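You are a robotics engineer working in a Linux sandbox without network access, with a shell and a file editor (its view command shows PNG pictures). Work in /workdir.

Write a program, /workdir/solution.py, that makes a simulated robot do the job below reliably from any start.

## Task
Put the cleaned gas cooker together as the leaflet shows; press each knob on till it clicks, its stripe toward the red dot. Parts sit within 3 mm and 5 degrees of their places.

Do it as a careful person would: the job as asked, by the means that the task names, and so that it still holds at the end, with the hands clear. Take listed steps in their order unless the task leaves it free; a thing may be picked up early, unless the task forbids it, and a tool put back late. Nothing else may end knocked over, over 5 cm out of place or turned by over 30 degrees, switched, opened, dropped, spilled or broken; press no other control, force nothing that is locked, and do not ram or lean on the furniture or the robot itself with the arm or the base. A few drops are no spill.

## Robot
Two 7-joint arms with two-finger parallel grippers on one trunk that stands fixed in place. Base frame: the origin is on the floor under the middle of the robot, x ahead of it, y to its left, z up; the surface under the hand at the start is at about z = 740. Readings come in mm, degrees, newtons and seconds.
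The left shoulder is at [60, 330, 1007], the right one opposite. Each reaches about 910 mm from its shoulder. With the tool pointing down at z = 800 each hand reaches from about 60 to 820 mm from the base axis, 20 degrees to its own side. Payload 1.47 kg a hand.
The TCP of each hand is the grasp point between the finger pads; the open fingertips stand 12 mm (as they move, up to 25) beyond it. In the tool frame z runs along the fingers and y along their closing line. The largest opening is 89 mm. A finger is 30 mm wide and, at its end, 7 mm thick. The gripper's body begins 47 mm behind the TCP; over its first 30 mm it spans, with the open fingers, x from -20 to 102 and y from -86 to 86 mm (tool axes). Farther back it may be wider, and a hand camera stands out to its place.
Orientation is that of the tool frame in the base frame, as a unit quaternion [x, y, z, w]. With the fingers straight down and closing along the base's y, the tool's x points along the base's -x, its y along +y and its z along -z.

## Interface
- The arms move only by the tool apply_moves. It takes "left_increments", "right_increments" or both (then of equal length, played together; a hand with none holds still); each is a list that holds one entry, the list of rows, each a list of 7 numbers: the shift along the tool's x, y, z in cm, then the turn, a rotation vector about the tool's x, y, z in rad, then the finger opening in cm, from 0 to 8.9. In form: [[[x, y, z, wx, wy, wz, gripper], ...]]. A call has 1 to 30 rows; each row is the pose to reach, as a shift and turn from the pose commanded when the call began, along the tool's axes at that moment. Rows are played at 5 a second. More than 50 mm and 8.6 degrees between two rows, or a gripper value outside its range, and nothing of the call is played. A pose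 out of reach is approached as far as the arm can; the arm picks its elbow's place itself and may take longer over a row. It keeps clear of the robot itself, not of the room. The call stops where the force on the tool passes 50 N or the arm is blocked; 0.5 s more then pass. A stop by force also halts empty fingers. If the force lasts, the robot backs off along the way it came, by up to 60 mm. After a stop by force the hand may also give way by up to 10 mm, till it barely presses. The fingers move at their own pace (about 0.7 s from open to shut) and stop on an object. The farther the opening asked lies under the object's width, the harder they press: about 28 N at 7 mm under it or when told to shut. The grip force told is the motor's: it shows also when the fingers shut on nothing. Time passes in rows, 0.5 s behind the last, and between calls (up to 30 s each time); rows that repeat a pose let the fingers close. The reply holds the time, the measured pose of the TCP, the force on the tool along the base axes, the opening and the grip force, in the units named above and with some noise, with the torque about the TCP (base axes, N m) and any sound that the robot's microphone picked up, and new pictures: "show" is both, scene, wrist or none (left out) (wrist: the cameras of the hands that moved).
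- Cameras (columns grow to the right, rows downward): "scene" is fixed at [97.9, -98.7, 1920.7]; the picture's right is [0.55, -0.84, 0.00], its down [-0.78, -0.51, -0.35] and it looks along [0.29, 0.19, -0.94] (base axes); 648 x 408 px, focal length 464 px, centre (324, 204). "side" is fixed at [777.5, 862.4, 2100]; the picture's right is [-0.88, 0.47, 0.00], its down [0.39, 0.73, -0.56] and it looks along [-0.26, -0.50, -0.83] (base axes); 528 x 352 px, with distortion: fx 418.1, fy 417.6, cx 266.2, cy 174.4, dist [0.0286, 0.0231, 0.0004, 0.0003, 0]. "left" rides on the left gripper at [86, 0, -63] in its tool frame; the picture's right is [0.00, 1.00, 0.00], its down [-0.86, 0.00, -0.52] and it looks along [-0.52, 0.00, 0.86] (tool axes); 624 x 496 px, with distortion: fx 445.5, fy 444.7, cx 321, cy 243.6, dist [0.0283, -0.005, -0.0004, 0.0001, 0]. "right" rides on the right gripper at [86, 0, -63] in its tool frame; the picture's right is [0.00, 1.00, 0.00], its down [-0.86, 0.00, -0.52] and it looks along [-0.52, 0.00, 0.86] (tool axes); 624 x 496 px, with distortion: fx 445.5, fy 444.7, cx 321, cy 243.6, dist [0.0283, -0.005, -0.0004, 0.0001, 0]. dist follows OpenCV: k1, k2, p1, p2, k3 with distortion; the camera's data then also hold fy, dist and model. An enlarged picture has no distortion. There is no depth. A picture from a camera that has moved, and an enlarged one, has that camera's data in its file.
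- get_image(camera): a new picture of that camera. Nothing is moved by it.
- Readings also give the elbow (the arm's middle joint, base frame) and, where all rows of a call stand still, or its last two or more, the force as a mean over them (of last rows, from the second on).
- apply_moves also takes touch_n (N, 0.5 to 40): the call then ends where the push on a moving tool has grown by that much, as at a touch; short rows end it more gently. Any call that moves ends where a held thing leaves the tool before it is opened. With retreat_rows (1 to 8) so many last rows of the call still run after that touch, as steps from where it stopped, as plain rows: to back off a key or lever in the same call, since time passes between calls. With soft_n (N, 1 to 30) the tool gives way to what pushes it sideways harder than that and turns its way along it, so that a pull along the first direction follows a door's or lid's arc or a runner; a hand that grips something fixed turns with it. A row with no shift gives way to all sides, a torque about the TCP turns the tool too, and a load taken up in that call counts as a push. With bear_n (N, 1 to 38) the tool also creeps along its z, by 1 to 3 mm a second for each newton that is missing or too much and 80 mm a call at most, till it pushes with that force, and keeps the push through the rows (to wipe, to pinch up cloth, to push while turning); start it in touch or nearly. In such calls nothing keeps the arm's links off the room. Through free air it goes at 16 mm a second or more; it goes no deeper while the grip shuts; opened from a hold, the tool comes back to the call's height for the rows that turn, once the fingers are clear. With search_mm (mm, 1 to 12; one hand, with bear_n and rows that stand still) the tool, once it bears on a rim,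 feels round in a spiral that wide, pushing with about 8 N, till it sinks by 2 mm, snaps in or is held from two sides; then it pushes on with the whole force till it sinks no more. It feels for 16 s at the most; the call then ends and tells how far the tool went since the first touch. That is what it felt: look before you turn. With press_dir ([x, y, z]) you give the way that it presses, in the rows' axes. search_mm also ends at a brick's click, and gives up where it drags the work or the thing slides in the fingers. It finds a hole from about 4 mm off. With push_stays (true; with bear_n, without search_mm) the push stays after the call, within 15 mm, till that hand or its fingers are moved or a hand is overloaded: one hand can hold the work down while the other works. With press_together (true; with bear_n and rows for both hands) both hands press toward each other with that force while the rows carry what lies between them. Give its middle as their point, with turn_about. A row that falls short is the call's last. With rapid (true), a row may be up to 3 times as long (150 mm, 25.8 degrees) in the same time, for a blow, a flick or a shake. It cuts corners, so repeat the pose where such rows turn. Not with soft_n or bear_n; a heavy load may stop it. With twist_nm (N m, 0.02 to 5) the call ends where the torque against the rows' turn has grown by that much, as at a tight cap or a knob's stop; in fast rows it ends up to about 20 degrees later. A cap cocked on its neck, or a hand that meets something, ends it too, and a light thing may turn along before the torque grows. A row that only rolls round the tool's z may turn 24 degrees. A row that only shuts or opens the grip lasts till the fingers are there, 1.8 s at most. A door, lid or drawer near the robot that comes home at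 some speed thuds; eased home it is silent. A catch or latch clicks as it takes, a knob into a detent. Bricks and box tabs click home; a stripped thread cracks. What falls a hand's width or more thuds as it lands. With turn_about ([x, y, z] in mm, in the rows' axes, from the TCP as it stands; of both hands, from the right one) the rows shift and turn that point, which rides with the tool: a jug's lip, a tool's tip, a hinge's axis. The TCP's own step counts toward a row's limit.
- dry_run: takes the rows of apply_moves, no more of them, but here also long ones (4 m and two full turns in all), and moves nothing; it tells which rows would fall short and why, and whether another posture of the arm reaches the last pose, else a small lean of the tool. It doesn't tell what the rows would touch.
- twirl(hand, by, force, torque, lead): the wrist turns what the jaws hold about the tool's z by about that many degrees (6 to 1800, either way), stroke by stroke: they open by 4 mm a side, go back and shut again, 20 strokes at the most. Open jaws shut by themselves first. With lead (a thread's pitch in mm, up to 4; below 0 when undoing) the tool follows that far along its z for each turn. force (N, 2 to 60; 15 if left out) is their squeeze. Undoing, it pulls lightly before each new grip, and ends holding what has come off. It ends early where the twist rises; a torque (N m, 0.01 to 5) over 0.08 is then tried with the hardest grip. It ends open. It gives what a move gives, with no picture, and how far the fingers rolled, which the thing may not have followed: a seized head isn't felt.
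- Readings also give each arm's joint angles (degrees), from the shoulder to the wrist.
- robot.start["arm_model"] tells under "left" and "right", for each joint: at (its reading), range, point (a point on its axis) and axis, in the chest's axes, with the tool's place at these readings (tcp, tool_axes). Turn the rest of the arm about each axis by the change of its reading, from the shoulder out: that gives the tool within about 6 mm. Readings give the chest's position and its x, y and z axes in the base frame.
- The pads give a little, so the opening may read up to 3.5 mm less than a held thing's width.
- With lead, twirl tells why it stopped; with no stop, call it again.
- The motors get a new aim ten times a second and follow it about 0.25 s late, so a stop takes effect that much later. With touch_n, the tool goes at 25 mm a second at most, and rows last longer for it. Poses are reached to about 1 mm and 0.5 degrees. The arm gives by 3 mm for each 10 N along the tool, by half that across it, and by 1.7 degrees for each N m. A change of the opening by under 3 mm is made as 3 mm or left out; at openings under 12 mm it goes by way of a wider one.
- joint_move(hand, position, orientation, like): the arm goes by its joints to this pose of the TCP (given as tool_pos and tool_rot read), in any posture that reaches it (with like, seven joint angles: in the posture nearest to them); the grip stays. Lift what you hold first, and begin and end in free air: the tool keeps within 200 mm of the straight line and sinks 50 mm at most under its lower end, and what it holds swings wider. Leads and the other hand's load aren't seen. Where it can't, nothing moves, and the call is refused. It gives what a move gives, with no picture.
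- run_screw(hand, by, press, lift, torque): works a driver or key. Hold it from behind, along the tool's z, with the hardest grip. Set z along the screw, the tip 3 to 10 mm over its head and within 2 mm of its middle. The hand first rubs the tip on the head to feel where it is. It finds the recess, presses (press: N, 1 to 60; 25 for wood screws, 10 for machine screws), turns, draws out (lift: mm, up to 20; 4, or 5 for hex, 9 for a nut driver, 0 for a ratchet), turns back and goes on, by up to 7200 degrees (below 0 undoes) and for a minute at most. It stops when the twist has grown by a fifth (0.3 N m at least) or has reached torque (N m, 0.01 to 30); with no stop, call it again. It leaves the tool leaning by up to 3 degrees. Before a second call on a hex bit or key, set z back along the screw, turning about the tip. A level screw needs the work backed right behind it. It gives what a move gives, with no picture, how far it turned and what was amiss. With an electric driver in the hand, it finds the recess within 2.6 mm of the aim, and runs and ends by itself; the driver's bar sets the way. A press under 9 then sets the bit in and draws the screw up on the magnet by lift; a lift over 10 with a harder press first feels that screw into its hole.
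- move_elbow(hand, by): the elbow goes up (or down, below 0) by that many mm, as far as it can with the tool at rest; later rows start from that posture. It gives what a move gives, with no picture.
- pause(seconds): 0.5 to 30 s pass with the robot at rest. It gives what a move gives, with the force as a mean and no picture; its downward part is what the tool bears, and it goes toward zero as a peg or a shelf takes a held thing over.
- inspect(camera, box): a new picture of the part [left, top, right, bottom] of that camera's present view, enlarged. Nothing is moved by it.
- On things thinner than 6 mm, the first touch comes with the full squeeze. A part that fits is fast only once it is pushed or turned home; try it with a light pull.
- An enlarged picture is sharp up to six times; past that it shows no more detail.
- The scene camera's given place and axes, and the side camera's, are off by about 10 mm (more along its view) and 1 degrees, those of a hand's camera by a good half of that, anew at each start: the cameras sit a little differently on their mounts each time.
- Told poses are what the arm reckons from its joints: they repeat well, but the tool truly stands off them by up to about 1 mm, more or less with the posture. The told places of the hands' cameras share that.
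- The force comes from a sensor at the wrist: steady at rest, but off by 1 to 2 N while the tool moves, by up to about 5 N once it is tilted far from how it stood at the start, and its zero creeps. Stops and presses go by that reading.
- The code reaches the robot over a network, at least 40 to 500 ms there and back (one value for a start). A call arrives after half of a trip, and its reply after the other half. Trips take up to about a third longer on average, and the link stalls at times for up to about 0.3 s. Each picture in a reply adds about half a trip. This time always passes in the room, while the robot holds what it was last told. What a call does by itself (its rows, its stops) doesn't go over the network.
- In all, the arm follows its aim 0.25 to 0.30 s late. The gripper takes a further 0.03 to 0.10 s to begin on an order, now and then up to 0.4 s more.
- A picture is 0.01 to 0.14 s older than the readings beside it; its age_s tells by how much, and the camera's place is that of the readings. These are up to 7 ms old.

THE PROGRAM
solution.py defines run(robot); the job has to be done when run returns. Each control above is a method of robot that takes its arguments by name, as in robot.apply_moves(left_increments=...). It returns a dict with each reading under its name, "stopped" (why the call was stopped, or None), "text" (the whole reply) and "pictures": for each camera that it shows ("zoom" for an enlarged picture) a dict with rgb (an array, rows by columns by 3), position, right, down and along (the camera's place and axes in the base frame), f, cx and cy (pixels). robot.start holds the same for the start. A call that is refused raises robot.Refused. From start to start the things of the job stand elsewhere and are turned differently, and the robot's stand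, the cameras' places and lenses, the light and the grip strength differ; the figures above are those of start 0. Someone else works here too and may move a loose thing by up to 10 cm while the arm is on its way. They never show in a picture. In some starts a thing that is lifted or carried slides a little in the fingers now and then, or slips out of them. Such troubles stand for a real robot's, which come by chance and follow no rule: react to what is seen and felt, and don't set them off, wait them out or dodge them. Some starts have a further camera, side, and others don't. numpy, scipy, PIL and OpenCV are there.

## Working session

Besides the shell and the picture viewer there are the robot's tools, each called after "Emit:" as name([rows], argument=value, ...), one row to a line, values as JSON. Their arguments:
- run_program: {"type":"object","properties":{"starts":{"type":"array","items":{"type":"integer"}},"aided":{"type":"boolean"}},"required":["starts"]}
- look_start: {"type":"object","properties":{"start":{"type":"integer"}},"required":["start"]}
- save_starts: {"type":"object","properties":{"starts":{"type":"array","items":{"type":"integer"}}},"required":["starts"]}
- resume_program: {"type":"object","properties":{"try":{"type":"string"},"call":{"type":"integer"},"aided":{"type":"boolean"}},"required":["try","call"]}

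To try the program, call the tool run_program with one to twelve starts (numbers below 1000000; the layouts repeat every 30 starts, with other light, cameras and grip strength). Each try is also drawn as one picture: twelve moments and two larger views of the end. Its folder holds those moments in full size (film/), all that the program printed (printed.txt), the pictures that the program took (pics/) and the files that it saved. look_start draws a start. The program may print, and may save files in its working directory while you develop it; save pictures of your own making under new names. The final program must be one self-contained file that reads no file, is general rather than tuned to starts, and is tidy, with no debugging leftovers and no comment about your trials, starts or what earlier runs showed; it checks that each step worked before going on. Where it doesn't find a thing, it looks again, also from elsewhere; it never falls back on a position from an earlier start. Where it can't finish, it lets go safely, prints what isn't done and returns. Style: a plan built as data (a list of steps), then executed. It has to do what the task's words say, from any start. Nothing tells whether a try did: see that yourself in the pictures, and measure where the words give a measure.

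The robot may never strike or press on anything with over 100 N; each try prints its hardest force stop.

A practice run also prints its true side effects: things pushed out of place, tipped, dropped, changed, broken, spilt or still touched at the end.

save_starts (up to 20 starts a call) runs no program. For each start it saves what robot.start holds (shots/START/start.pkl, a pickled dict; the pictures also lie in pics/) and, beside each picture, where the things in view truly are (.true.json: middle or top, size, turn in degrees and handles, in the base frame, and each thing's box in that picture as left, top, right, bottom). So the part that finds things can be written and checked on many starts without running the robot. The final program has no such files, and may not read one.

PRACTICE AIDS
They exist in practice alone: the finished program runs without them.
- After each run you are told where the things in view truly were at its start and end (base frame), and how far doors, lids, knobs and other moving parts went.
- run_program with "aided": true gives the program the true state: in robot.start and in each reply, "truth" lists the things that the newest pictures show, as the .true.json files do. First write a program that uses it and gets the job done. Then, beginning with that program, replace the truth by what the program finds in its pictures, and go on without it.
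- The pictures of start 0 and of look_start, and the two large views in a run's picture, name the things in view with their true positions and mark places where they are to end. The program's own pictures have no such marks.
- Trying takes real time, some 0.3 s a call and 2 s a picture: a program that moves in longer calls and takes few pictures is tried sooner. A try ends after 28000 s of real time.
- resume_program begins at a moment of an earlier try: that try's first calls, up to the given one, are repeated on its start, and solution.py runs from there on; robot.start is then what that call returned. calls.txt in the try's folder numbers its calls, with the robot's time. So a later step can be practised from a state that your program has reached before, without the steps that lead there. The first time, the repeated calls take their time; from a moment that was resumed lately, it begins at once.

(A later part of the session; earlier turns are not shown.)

```bash
cd /workdir && ls runs | tail -8 && wc -l src/* && grep -n -i -E "force|stop" runs/025_start7/calls.txt | head -20; grep -n -i "hardest" runs/025_start7/*.txt | head
```

```text
024_start63
024_start64
024_start65
024_start66
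025_start5
025_start6
025_start7
025_start9
   91 src/a_geometry.py
  206 src/b_shapes.py
  320 src/c_vision.py
  171 src/d_hand.py
  390 src/e_bench.py
   81 src/f_grips.py
  388 src/g_job.py
 1647 total
runs/025_start7/notes.txt:188:stops so far: 1, the hardest at 50 N
```

```bash
cd /workdir && cat src/g_job.py
```

```text
# ------------------------------------------------------------------------- the work

# A part goes to x and z in the cooker's axes, at its burner's y. depth is how far it slides in,
# and slack how far above its seat it may come to a stop without having caught on a rim.
Step = namedtuple("Step", "shape burner x z depth slack clicks", defaults=[False])
ATTEMPTS = 12


def sits(shape, pose, seat):
    """Whether a part in this pose is in its seat."""
    x, y, z = pose[:3, 3] - seat[:3, 3]
    turned = min(abs(heading(inverse(each) @ pose)) for each in same_poses(shape, seat))
    rise = z + shape.radius * np.sin(np.radians(lean(pose)))
    return max(np.hypot(x, y), rise) < 2.5 and lean(pose) < 4 and (turned < 4.5 or shape.period < 90)


class Fitter(Bench):
    """Fetches parts and fits them to the cooker."""

    def __init__(self, robot):
        super().__init__(robot)
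        self.holder, self.held, self.grip, self.taken_from = None, None, None, None
        self.last_seen, self.failed_grips, self.clicked = None, [], False

    def seat(self, step):
        return self.cooker @ shift(step.x, self.burner_y[step.burner], step.z)

    def ranked(self, hand, shape, pose, grip, picking=None):
        """The ways of holding a part in this pose with this grip, as (cost, the part's pose)."""
        ways = []
        for turned in same_poses(shape, pose):
            tool = turned @ grip.tool
            slant = lean(tool @ DOWN)
            strain = slant > 55 or max(map(hand.strain, (tool, backed_off(tool), shift(z=70) @ tool)))
            if strain < 1:
                cost = 2 * strain + slant / 25 + self.crowding(tool, grip, picking)
                ways.append((cost + self.misgiving(hand, tool), turned))
        return sorted((way for way in ways if way[0] < np.inf), key=lambda way: way[0])

    def crowding(self, tool, grip, picking):
        """The cost of what is near the hand at this pose, or in the way of its camera."""
        points = np.array([transform(each, hand_points(grip.opening)) for each in (tool, backed_off(tool))])
        gaps, intrusion = self.clearance(points, without=picking), self.into_leaflet(points)
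        if gaps.min() < -0.5 or points[..., 2].min() < self.table - 1.2 or intrusion > 80:
            return np.inf
        cost = (np.maximum(1 - gaps / 16, 0) ** 3).sum() / 5 + max(0, 2 - gaps.min() / 2) + intrusion / 20
        if picking is None:
            return cost
        shut = transform(tool, surface_points(finger_boxes(grip.width), 6))
        if self.clearance(shut, without=picking).min() < 0.3:
            return np.inf
        sight = np.linspace((backed_off(tool) @ CAMERA_MOUNT)[:3, 3], middle(picking), 12)[:9]
        return cost + max(0, 10 - COOKER.distance(transform(inverse(self.cooker), sight)).min()) / 2

    def misgiving(self, hand, tool):
        """The cost of a grip that is like those which have failed at the same place."""
        likeness = [(other is hand, *apart(tool, failed)) for other, failed in self.failed_grips]
        return sum(same_hand + 3 * (angle < 20) for same_hand, distance, angle in likeness if distance < 40)

    def best_option(self, parts, grips, goal=None):
        """The best hand, part and grip for taking one of these parts, to the goal if one is given."""
        options = []
        for hand, part, grip in itertools.product(self.hands, parts, grips):
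            picks = self.ranked(hand, part.shape, part.pose, grip, picking=part)
            if not picks:
                continue
            cost = picks[0][0] + grip.drawback
            if goal is not None:
                with self.set_aside(part):
                    places = self.ranked(hand, part.shape, goal, grip)
                if not places:
                    continue
                cost += places[0][0] + norm(part.pose[:3, 3] - goal[:3, 3]) / 150
            options.append((cost, (hand, part, grip)))
        return min(options, key=lambda option: option[0])[1] if options else None

    @contextlib.contextmanager
    def set_aside(self, part):
        self.parts.remove(part)
        yield
        self.parts.append(part)

    def lose(self, part, why):
        self.parts.remove(part)
        self.last_seen = middle(part)
        raise Trouble(why)

    def see(self, hand, part, within):
        """Takes a close look at a loose part and corrects its pose; gives how far off it was."""
        view = self.look(hand)
        if refine([view], part.shape, part.pose, np.zeros(6)).seen < 0.3:
            return 0
        match = view.locate(part.shape, part.pose, within)
        note('see', part.shape.name, match, part.pose)
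        if match.share < 0.35:
            self.lose(part, "it is not where it was seen")
        off, part.pose = apart(part.pose, match.pose)[0], match.pose
        other_way_round = part.pose @ turn("z", 180)
        if view.contrast(part.shape, other_way_round) > view.contrast(part.shape, part.pose) + 0.25:
            part.pose = other_way_round
            raise Trouble("it lies the other way round")
        return off

    def close_in(self, hand, tool):
        """Takes the open fingers down round a part; tells whether they got there."""
        hand.settle(backed_off(tool))
        stopped = hand.move([tool], step=4, touch_n=4)
        if stopped: note('!! touch', between(tool, hand.pose), hand.last[hand.side + '_wrist_force'], hand.last[hand.side + '_wrist_torque'], stopped[:80])
        self.jolted |= bool(stopped)
        return not stopped or apart(hand.pose, tool)[0] < 2.2

    def take_hold(self, hand, part, grip):
        hand.set_opening(max(0, grip.width - 20))
        note('gripped', hand.opening, between(inverse(grip.tool), inverse(hand.pose) @ part.pose))
        if abs(hand.opening - grip.width) > 3.5:
            return False
        self.holder, self.grip = hand, grip
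        self.held = Part(part.shape, between_pads(grip, inverse(hand.pose) @ part.pose))
        return True

    def pick(self, hand, part, grip):
        poses = [pose for _, pose in self.ranked(hand, part.shape, part.pose, grip, part)][:8]
        self.failed_grips.append((hand, poses[0] @ grip.tool))
        hand.set_opening(grip.opening)
        part.pose = poses[self.travel(hand, [backed_off(pose @ grip.tool) for pose in poses])]
        self.failed_grips[-1] = hand, part.pose @ grip.tool
        try:
            self.see(hand, part, within=16)
            if not self.close_in(hand, part.pose @ grip.tool):
                self.lose(part, "the fingers met something on their way down")
            if self.see(hand, part, within=5) > 2.5:
                raise Trouble("it has been moved")
            if not self.take_hold(hand, part, grip):
                self.lose(part, "it did not come between the fingers")
        except Trouble:
            hand.withdraw(grip.opening)
            raise
        self.failed_grips.pop()
        self.parts.remove(part)
        self.taken_from = part.pose

    def check_hold(self):
        if abs(self.holder.opening - self.grip.width) > 3.5:
            raise Trouble("it has slipped from the fingers")

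    def check_slide(self):
        """Looks at the held part and notes it if it has slid; tells whether it had."""
        hand, held = self.holder, self.held
        match = hand.look().locate_held(held.shape, held.pose)
        note('held', held.shape.name, match, hand.pose @ held.pose)
        self.check_hold()
        in_hand = between_pads(self.grip, inverse(hand.pose) @ match.pose)
        distance, angle = apart(held.pose, in_hand)
        slid = match.share > 0.35 and max(distance, held.shape.radius * np.radians(angle)) > 2.2
        if slid:
            held.pose = in_hand
        return slid

    def bring(self, pose, depth):
        """Carries the held part to just above this pose, and lines it up; gives the pose as turned."""
        def tool_above(target, height):
            return shift(z=depth + height) @ target @ inverse(self.held.pose)

        poses = [turned for _, turned in self.ranked(self.holder, self.held.shape, pose, self.grip)][:12]
        pose = poses[self.travel(self.holder, [tool_above(each, 18) for each in poses], self.held)]
        for _ in range(3):
            if not self.check_slide():
                break
            self.holder.settle(tool_above(pose, 18))
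        self.holder.settle(tool_above(pose, 6))
        return pose

    def height_over(self, pose):
        return (self.holder.pose @ self.held.pose - pose)[2, 3]

    def lower(self, pose):
        """Lowers the held part till it touches; gives how far above the pose it then is."""
        hand = self.holder
        hand.move([shift(z=-4 - self.height_over(pose)) @ hand.pose], step=2, touch_n=4)
        note('lowered', between(pose, hand.pose @ self.held.pose), hand.last[hand.side + '_wrist_force'])
        self.check_hold()
        return self.height_over(pose)

    def insert(self, step):
        """Puts the held part in its seat, feeling for the way in if it catches on a rim."""
        hand = self.holder
        for _ in range(3):
            seat = self.bring(self.seat(step), step.depth)
            if self.lower(seat) > step.slack:
                self.check_slide()
            if self.height_over(seat) > step.slack:
                self.jolted = True
                hand.press(8, search_mm=4)
                note('searched', between(seat, hand.pose @ self.held.pose), hand.last['text'][-130:])
                self.check_slide()
            if self.height_over(seat) < min(step.depth - 2, 5):
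                self.clicked = step.clicks and (hand.press(20) or hand.press(28))
                note('in', between(seat, hand.pose @ self.held.pose), hand.last.get('heard'))
                if self.clicked == step.clicks:
                    return seat
        raise Trouble("it did not go into its place")

    def let_go(self):
        """Opens the fingers and draws them back; gives the part as it was left."""
        hand = self.holder
        part = Part(self.held.shape, hand.pose @ self.held.pose)
        self.parts.append(part)
        self.holder = None
        hand.withdraw(self.grip.opening)
        return part

    def set_down(self, pose):
        pose = self.bring(pose, 0)
        self.lower(pose)
        self.let_go().pose = pose

    def check_seat(self, view, part, seat):
        level = view.locate(part.shape, seat, 4)
        note('seat0', part.shape.name, level, seat)
        tilted = refine([view], part.shape, level.pose, [1, 1, 1, 3, 3, 3 * bool(part.shape.period)])
        note('seat1', part.shape.name, tilted, seat)
        match = tilted if tilted.share > level.share + 0.06 else level
        if match.share < 0.4 or not sits(part.shape, match.pose, seat):
            self.lose(part, "it may not sit right")
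        part.pose, part.fitted = seat, True

    def meetings(self, giver, taker, grip):
        """Poses of the giver over the free spot, each with a turn of the part that suits the taker."""
        held, relief, ways = self.held, self.relief(15), []
        spins = [turned for turned in same_poses(held.shape, np.eye(4)) if gap_between_hands(
            self.grip.width, held.pose @ turned @ grip.tool, grip.opening) > 2]
        for slant, roll in itertools.product(range(20, 91, 10), range(0, 360, 20)):
            tool = turn("x", -slant * giver.outward) @ tool_pose(roll)
            tool = shift(*transform(self.cooker, (*FREE_SPOT, 0))) @ tool @ shift(*-middle(held))
            for spin in spins:
                tools = tool, tool @ held.pose @ spin @ grip.tool
                if tools[1][1, 2] * giver.outward > 0 and lean(tools[1] @ DOWN) < 100:
                    lift = 16 + max(relief.lift(transform(each, hand_points(60))) for each in tools)
                    raised = [shift(z=lift) @ each for each in tools]
                    cost = (lift / 40 + max(lean(each @ DOWN) for each in tools) / 30
                            + giver.strain(raised[0]) + taker.strain(raised[1]))
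                    ways.append((cost, raised, spin))
        ways.sort(key=lambda way: way[0])
        return ((raised, spin) for _, raised, spin in ways[:30])

    def hand_over(self):
        """Has the other hand take the held part by its top."""
        giver, taker, givers_grip = self.holder, self.other(self.holder), self.grip
        shape, grip = self.held.shape, GRIPS[self.held.shape][0]
        taker.set_opening(grip.opening)
        for (offer, reach), spin in self.meetings(giver, taker, grip):
            if self.route(giver, offer, self.held) and self.route(taker, backed_off(reach, 90)):
                break
        else:
            raise Trouble("the hands have no way to meet")
        self.go(giver, [offer], self.held)
        self.check_slide()
        part = Part(shape, giver.pose @ self.held.pose @ spin)
        note('meeting', giver.pose, part.pose @ grip.tool, giver.joints)
        try:
            self.go(taker, [backed_off(part.pose @ grip.tool, 90)])
            taker.settle(backed_off(part.pose @ grip.tool))
            match = refine([taker.look()], shape, part.pose, [2, 2, 2, 2, 2, 0], part.pose, 3)
            note('offered', shape.name, match, part.pose, taker.joints)
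            part.pose = match.pose if match.share > 0.35 else part.pose
            if not (self.close_in(taker, part.pose @ grip.tool) and self.take_hold(taker, part, grip)):
                raise Trouble("the other hand did not get hold of it")
            self.taken_from = self.cooker @ shift(*FREE_SPOT)
        finally:
            empty = self.other(self.holder)
            empty.withdraw((givers_grip if empty is giver else grip).opening, 90)

    def attempt(self, step):
        """Fits a part, or brings it nearer to that; tells whether it is fitted."""
        parts, seat, half_way = self.loose(step.shape), self.seat(step), self.cooker @ shift(*FREE_SPOT)
        for part in parts:
            if sits(part.shape, part.pose, seat) and self.clicked == step.clicks:
                part.fitted = True
                return True
        if option := self.best_option(parts, GRIPS[step.shape], seat):
            note('direct', step.shape.name, option[0].side, option[1].pose[:3, 3], lean(option[2].tool @ DOWN))
            self.pick(*option)
            seat = self.insert(step)
            part = self.let_go()
            self.check_seat(option[0].look(), part, seat)
            return True
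        if option := self.best_option(parts, GRIPS[step.shape] + waist_grips(step.shape), half_way):
            note('relay', step.shape.name, option[0].side, option[1].pose[:3, 3], lean(option[2].tool @ DOWN))
            self.pick(*option)
        elif option := self.best_option(parts, waist_grips(step.shape)):
            note('tipped', step.shape.name, option[0].side, option[1].pose[:3, 3], lean(option[2].tool @ DOWN))
            self.pick(*option)
            self.hand_over()
        else:
            self.lose(parts[0], "no hand can get hold of it")
        self.set_down(half_way)
        return False

    def empty_hands(self):
        """Puts back what is still held, or notes where it slipped out."""
        if self.holder:
            with contextlib.suppress(Trouble):
                self.check_hold()
                self.set_down(self.taken_from)
        if self.holder:
            with contextlib.suppress(Trouble):
                self.check_hold()
                self.lower(shift(z=self.table))
            part = self.let_go()
            self.parts.remove(part)
            self.last_seen = middle(part)
            note('DROP', part.shape.name, self.last_seen)

    def fit(self, step, last_seen=None):
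        """Carries out one step; tells whether it worked."""
        self.last_seen, self.failed_grips, self.clicked = last_seen, [], False
        for _ in range(ATTEMPTS):
            try:
                self.follow_cooker()
                if self.last_seen is not None or not self.loose(step.shape):
                    spot = self.cooker[:3, 3] if self.last_seen is None else self.last_seen
                    if not self.find_again(step.shape, spot):
                        print(f"{step.shape.name}: it was not found")
                        return False
                    self.last_seen = None
                if self.attempt(step):
                    return True
            except Trouble as trouble:
                print(f"{step.shape.name}: {trouble}")
                self.jolted = True
                self.empty_hands()
        return False

    def still_holds(self, step):
        """Looks at a fitted part once more, and fits it again if it has been disturbed."""
        self.follow_cooker()
        part = next(part for part in self.parts
                    if part.shape is step.shape and sits(step.shape, part.pose, self.seat(step)))
        hand = min(self.hands, key=lambda hand: norm(middle(part) - hand.shoulder))
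        try:
            self.check_seat(self.look_at(hand, middle(part), 150 + part.shape.radius, 15), part, part.pose)
        except Trouble as trouble:
            print(f"{step.shape.name}: {trouble}")
            self.jolted = True
            return part in self.parts or self.fit(step, self.last_seen)
        return True

    def stand_clear(self):
        for hand in self.hands:
            with contextlib.suppress(Trouble):
                self.empty_hands()
                self.park(hand)


# ------------------------------------------------------------------------- the plan

PLAN = [
    Step(SMALL_BOWL, "small", BURNER_X, z=4, depth=18, slack=2),
    Step(LARGE_BOWL, "large", BURNER_X, z=4, depth=18, slack=2),
    Step(TUBE, "large", BURNER_X, z=6, depth=16, slack=4),
    Step(TUBE, "small", BURNER_X, z=6, depth=16, slack=4),
    Step(LARGE_CROWN, "large", BURNER_X, z=15, depth=23, slack=1.5),
    Step(SMALL_CROWN, "small", BURNER_X, z=15, depth=23, slack=1.5),
    Step(SMALL_CAP, "small", BURNER_X, z=34, depth=7, slack=5),
    Step(LARGE_CAP, "large", BURNER_X, z=34, depth=7, slack=5),
    Step(PAN_SUPPORT, "small", BURNER_X, z=0, depth=4, slack=2),
    Step(PAN_SUPPORT, "large", BURNER_X, z=0, depth=4, slack=2),
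    Step(RING, "large", SPINDLE_X, z=0, depth=19, slack=4),
    Step(RING, "small", SPINDLE_X, z=0, depth=19, slack=4),
    Step(KNOB, "small", SPINDLE_X, z=9, depth=10, slack=4, clicks=True),
    Step(KNOB, "large", SPINDLE_X, z=9, depth=10, slack=4, clicks=True),
]
LAST_CHECKS = [step for burner in ("large", "small") for step in PLAN
               if step.burner == burner and step.shape in (SMALL_CAP, LARGE_CAP, PAN_SUPPORT)]


def run(robot):
    fitter, to_do = Fitter(robot), list(PLAN)
    try:
        fitter.get_to_know([step.shape for step in PLAN])
        while to_do and fitter.fit(to_do[0]):
            to_do.pop(0)
        to_do = to_do or [step for step in LAST_CHECKS if not fitter.still_holds(step)]
    except Trouble as trouble:
        print(f"Stopped: {trouble}")
    fitter.stand_clear()
    for step in to_do:
        print(f"Not done: the {step.shape.name} of the {step.burner} burner")
```

```bash
cd /workdir && cat src/a_geometry.py src/b_shapes.py
```

```text
"""Puts the two-ring gas cooker together in the order that its leaflet shows.

Each hand calibrates its camera on the dots of the cooker. Parts are found by matching
models of their edges to the hand cameras' pictures, and PLAN, at the end of this file,
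is then carried out step by step. Units are mm, degrees and newtons; a pose is a 4x4 matrix.
"""
import contextlib
import functools
import itertools
from collections import namedtuple
from dataclasses import dataclass

import cv2
import numpy as np
from scipy import ndimage, optimize
from scipy.spatial.transform import Rotation


# ---------------------------------------------------------------------------- poses

def shift(x=0.0, y=0.0, z=0.0):
    pose = np.eye(4)
    pose[:3, 3] = x, y, z
    return pose


def turn(axis, degrees):
    pose = np.eye(4)
    pose[:3, :3] = Rotation.from_euler(axis, degrees, degrees=True).as_matrix()
    return pose


def motion(vector):
    """The pose for a shift and a rotation vector (in degrees), given as six numbers."""
    pose = shift(*vector[:3])
    pose[:3, :3] = Rotation.from_rotvec(np.radians(vector[3:6])).as_matrix()
    return pose


def between(start, end):
    """The six numbers of the motion from one pose to another, in the axes of the first."""
    step = inverse(start) @ end
    return np.r_[step[:3, 3], np.degrees(Rotation.from_matrix(step[:3, :3]).as_rotvec())]


def apart(first, second):
    """The distance and the angle between two poses."""
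    step = between(first, second)
    return norm(step[:3]), norm(step[3:])


def transform(pose, points):
    return np.asarray(points, float) @ pose[:3, :3].T + pose[:3, 3]


def heading(pose):
    """How far a pose that stands about upright is turned round the vertical."""
    return np.degrees(np.arctan2(pose[1, 0] - pose[0, 1], pose[0, 0] + pose[1, 1]))


def wrap(degrees):
    return (degrees + 180) % 360 - 180


def grid(*axes):
    """All combinations of the values along each axis, one to a row."""
    return np.stack(np.meshgrid(*axes, indexing="ij"), -1).reshape(-1, len(axes)).astype(float)


def span(half, step):
    """Values from -half to half, with zero among them."""
    count = int(round(half / step))
    return np.arange(-count, count + 1) * step


def level_poses(spots, turns):
    """Upright poses at all these spots, each turned by each of these angles."""
    poses = np.tile([turn("z", angle) for angle in turns], (len(spots), 1, 1, 1))
    poses[..., :3, 3] = np.asarray(spots)[:, None]
    return poses.reshape(-1, 4, 4)


def lean(pose):
    """How far a pose is from upright."""
    return np.degrees(np.arccos(np.clip(pose[2, 2], -1, 1)))


inverse, norm = np.linalg.inv, np.linalg.norm
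DOWN = turn("x", 180)


# --------------------------------------------------------------------------- shapes

def circle(radius, z):
    """An edge as rows of a point and the piece of edge that this point stands for."""
    count = max(16, int(2 * radius))
    angles = np.arange(count) * 2 * np.pi / count
    x, y, flat = radius * np.cos(angles), radius * np.sin(angles), np.zeros(count)
    return np.c_[x, y, flat + z, np.c_[-y, x, flat] * 2 * np.pi / count]


def line(start, end, spacing=6.0):
    along = np.subtract(end, start)
    count = int(np.ceil(norm(along) / spacing))
    points = start + np.outer((np.arange(count) + 0.5) / count, along)
    return np.c_[points, np.tile(along / count, (count, 1))]


def length(edges):
    return norm(edges[:, 3:], axis=1).sum()


def rectangle(low, high, z, spacing):
    corners = [(*low, z), (high[0], low[1], z), (*high, z), (low[0], high[1], z)]
    return np.vstack([line(corners[i - 1], corners[i], spacing) for i in range(4)])


def box_edges(low, high):
    corners = grid(*zip(low, high))
    return np.vstack([line(a, b) for a, b in itertools.combinations(corners, 2)
                      if np.count_nonzero(a - b) == 1 and norm(a - b) > 9])


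def box_distance(low, high, points):
    beyond = np.maximum(np.subtract(low, points), np.subtract(points, high))
    return norm(np.maximum(beyond, 0), axis=-1) + np.minimum(beyond.max(-1), 0)


def surface_points(boxes, spacing):
    """Points on the faces of these boxes."""
    faces = [np.zeros((0, 3))]
    for low, high in boxes:
        points = grid(*(np.linspace(a, b, int((b - a) / spacing) + 2) for a, b in zip(low, high)))
        faces.append(points[box_distance(low, high, points) > -0.1])
    return np.vstack(faces)


def turned_points(profile):
    """Points on the surface that this profile sweeps round the z axis."""
    return [circle(*at)[:, :3] for start, end in zip(profile, [*profile[1:], *profile[:1]])
            for at in np.linspace(start, end, int(norm(np.subtract(end, start)) / 3) + 1, endpoint=False)]


class Shape:
    """A solid, made of a turned profile and of boxes, and the edges that it shows.

    The origin is the middle of the underside. Creases show wherever they are in sight, contours
    only against the background, and cylinders (radius, low, high) show their two sides. Turned by
    its period, the shape is the same again; the period of a round shape is 0. Of its shades,
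    the first points look darker than the second.
    """

    def __init__(self, name, profile=(), boxes=(), creases=(), contours=(), cylinders=(),
                 undersides=(), period=0, shades=()):
        self.name, self.boxes, self.cylinders, self.period = name, boxes, cylinders, period
        self.undersides = np.vstack([np.zeros((0, 6)), *undersides])
        self.shades = [points[::1 + len(points) // 20, :3] for points in shades]
        edges = np.vstack([*creases, *contours])
        shuffle = np.random.default_rng(0).permutation
        order = shuffle(len(edges))
        self.edges, self.is_contour = edges[order], order >= sum(map(len, creases))
        self.skin = shuffle(np.vstack([surface_points(boxes, 3), *turned_points(profile)]))
        self.radius, self.height = norm(self.skin[:, :2], axis=1).max(), self.skin[:, 2].max()
        self.section = None
        if profile:
            outline = np.float32([(r or -50, z) for r, z in profile])
            self.section = np.array([[-cv2.pointPolygonTest(outline, (r / 2, z / 2 - 5), True)
                                      for z in range(100)] for r in range(140)])
        self.plan_edges = self.edges_seen_from(np.array([0, 0, 1000.0]))[:64]

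    def distance(self, points):
        """How far these points are outside the solid; below zero inside it."""
        distances = [box_distance(low, high, points) for low, high in self.boxes]
        if self.section is not None:
            cell = np.stack([2 * norm(points[..., :2], axis=-1), 2 * points[..., 2] + 10], -1)
            inner = np.clip(cell, 0, np.subtract(self.section.shape, 1))
            near = ndimage.map_coordinates(self.section, np.moveaxis(inner, -1, 0), order=1)
            distances.append(near + norm(cell - inner, axis=-1) / 2)
        return np.min(distances, axis=0)

    def sides(self, eye):
        """The straight outlines of the cylinders, for an eye that isn't nearly over them."""
        out = norm(eye[:2])
        for (radius, low, high), side in itertools.product(self.cylinders, (1, -1)):
            if out > max(radius, 0.5 * abs(eye[2])):
                angle = np.arctan2(eye[1], eye[0]) + side * np.arccos(radius / out)
                x, y = radius * np.cos(angle), radius * np.sin(angle)
                yield line((x, y, low), (x, y, high), 3)

    def edges_seen_from(self, eye, most=None):
        """The edges that show to an eye at this place in the shape's axes, or a sample of them."""
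        edges, is_contour = self.edges[:most], self.is_contour[:most]
        edges = np.vstack([edges * np.repeat([1, len(self.edges) / len(edges)], 3), *self.sides(eye)])
        is_contour = np.r_[is_contour, np.ones(len(edges) - len(is_contour), bool)]
        rays = eye - edges[:, :3]
        rays /= norm(rays, axis=1, keepdims=True)
        steps = np.geomspace(1, 1.5 * max(self.height, self.radius) + 10, 18)
        samples = edges[:, None, :3] + rays[:, None] * np.r_[steps, -steps][:, None]
        before, behind = np.split(self.distance(samples) < -0.3, 2, axis=1)
        edges = edges[~(before.any(axis=1) | behind.any(axis=1) & is_contour)]
        return np.vstack([edges, self.undersides]) if eye[2] < -0.3 * norm(eye) else edges

    def attitudes(self, step):
        """The ways in which the shape may lie round its middle, about this far apart at its rim."""
        angle = np.degrees(step / np.hypot(self.radius, self.height / 2))
        spins = np.arange(0, min(self.period, 180), angle) if self.period >= 90 else [0]
        steepest = 180 if self.radius < 40 else 54
        for tilt in np.linspace(0, steepest, round(steepest / angle) + 1):
            count = max(1, round(360 / angle * np.sin(np.radians(tilt))))
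            for bearing, spin in itertools.product(np.arange(count) * 360 / count, spins):
                yield turn("zyz", (spin - bearing, tilt, bearing)) @ shift(z=-self.height / 2)


def bowl(name, rim, hole):
    creases = [(rim, 15), (rim - 4, 15), (rim - 14, 3), (hole, 3)]
    profile = [*creases, (hole, 0), (rim - 10, 0)]
    return Shape(name, profile, creases=[circle(*at) for at in creases])


def crown(name, radius, teeth):
    profile = [(radius, 26), (radius - 7, 26), (radius - 7, 10), (14.3, 10), (14.3, 7),
               (radius - 4.5, 7), (radius - 4.5, 0), (radius, 0)]
    tooth = rectangle((radius - 7, -1.8), (radius, 1.8), 26, spacing=3.6)
    turns = [turn("z", angle) for angle in np.arange(teeth) * 360 / teeth]
    tops = [transform(each, tooth.reshape(-1, 2, 3)).reshape(-1, 6) for each in turns]
    return Shape(name, profile, creases=[*tops, circle(14.3, 10)], contours=[circle(radius, 0)],
                 cylinders=[(radius, 0, 26)], period=360 / teeth)


def cap(name, radius):
    profile = [(0, 15.5), (radius / 2, 14.6), (radius, 12), (radius, 7),
               (radius - 8, 7), (radius - 8, 0), (0, 0)]
    return Shape(name, profile, creases=[circle(radius, 12)],
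                 contours=[circle(radius, 7)], undersides=[circle(radius, 7), circle(radius - 8, 0)],
                 shades=[circle(0.8 * radius, 13), circle(1.35 * radius, 6)])


def tube():
    profile = [(8, 32), (10, 32), (10, 19), (13.5, 19), (13.5, 16), (8.5, 16), (8.5, 0),
               (6.5, 0), (6.5, 19), (8, 19)]
    creases = [(8, 32), (10, 32), (13.5, 19), (13.5, 16), (8.5, 0.5), (6.5, 0)]
    return Shape("mixing tube", profile, creases=[circle(*at) for at in creases],
                 cylinders=[(10, 19, 32), (8.5, 0, 16)])


def ring():
    profile = [(24, 0), (24, 5.5), (21.5, 8), (6.3, 8), (6.3, 0)]
    return Shape("knob ring", profile, creases=[circle(*at) for at in profile])


def knob():
    """The stripe lies along x."""
    ridge = (-17, -5.4, 10), (17, 5.4, 26.5)
    black = np.vstack([circle(12, 11), line((-15, 0, 27), (0, 0, 27), 2)])
    light = np.vstack([circle(27, 6), line((4, 0, 27), (14.5, 0, 27), 0.2)])
    return Shape("knob", [(0, 11), (17.8, 11), (17.8, 0), (5, 0), (5, 10), (0, 10)], [ridge],
                 creases=[rectangle((3, -1.7), (15.5, 1.7), 27, spacing=1.7)],
                 contours=[circle(17.8, 11), circle(17.8, 0), box_edges(*ridge)],
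                 cylinders=[(17.8, 0, 11)], period=360, shades=[black, light])


def pan_support():
    side = [((69, -76, 0), (76, 76, 7)), ((68, -4, 7), (76, 4, 47)), ((34, -4, 47), (76, 4, 60))]
    boxes = [np.sort(transform(turn("z", angle), box).round(3), axis=0)
             for angle in range(0, 360, 90) for box in side]
    return Shape("pan support", boxes=boxes, contours=[box_edges(*box) for box in boxes], period=90)


def burner_boss(name, radius):
    creases = [(radius, 16.5), (radius - 1.5, 18), (10.7, 18), (9.2, 16.5)]
    return Shape(name, [*creases, (9.2, 0), (radius, 0)],
                 creases=[circle(*at) for at in creases], contours=[circle(radius, 0)])


SMALL_BOWL, LARGE_BOWL = bowl("small drip bowl", 52, 21.5), bowl("large drip bowl", 61, 25)
SMALL_CROWN = crown("small burner crown", 25.5, teeth=28)
LARGE_CROWN = crown("large burner crown", 29.5, teeth=32)
SMALL_CAP, LARGE_CAP = cap("small burner cap", 25.5), cap("large burner cap", 29.5)
TUBE, RING, KNOB, PAN_SUPPORT = tube(), ring(), knob(), pan_support()
BOSSES = {"small": burner_boss("small boss", 20.5), "large": burner_boss("large boss", 24)}
KINDS = (PAN_SUPPORT, LARGE_BOWL, SMALL_BOWL, LARGE_CROWN, SMALL_CROWN, TUBE, RING, KNOB,
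         LARGE_CAP, SMALL_CAP)

# The cooker's origin is the middle of its top; x points from the knobs to the burners.
COOKER_HEIGHT, BURNER_X, SPINDLE_X, BURNER_Y = 62, 18, -94, 100
PLATE_TOP = 4
FREE_SPOT = -92, 0
DOTS = np.array([(x, y + side, 0) for side in (BURNER_Y, -BURNER_Y)
                 for x, y in ((-64.5, 0), (-94, 31), (-113, 22.9))])
DOT_IS_RED, DOT_RADII = np.array([True, False, False] * 2), (3.2, 3.2, 1.8) * 2
COOKER_BODY = (-125, -200, -COOKER_HEIGHT), (125, 200, 0)
PLATES_AND_SPINDLES = [((x - half, y - half, 0), (x + half, y + half, top)) for y in (BURNER_Y, -BURNER_Y)
                       for x, half, top in ((BURNER_X, 68.5, PLATE_TOP), (SPINDLE_X, 4, 19))]
COOKER = Shape("cooker", boxes=[COOKER_BODY, *PLATES_AND_SPINDLES], period=360,
               creases=[circle(radius, 0) + (*dot, 0, 0, 0) for dot, radius in zip(DOTS, DOT_RADII)])
```

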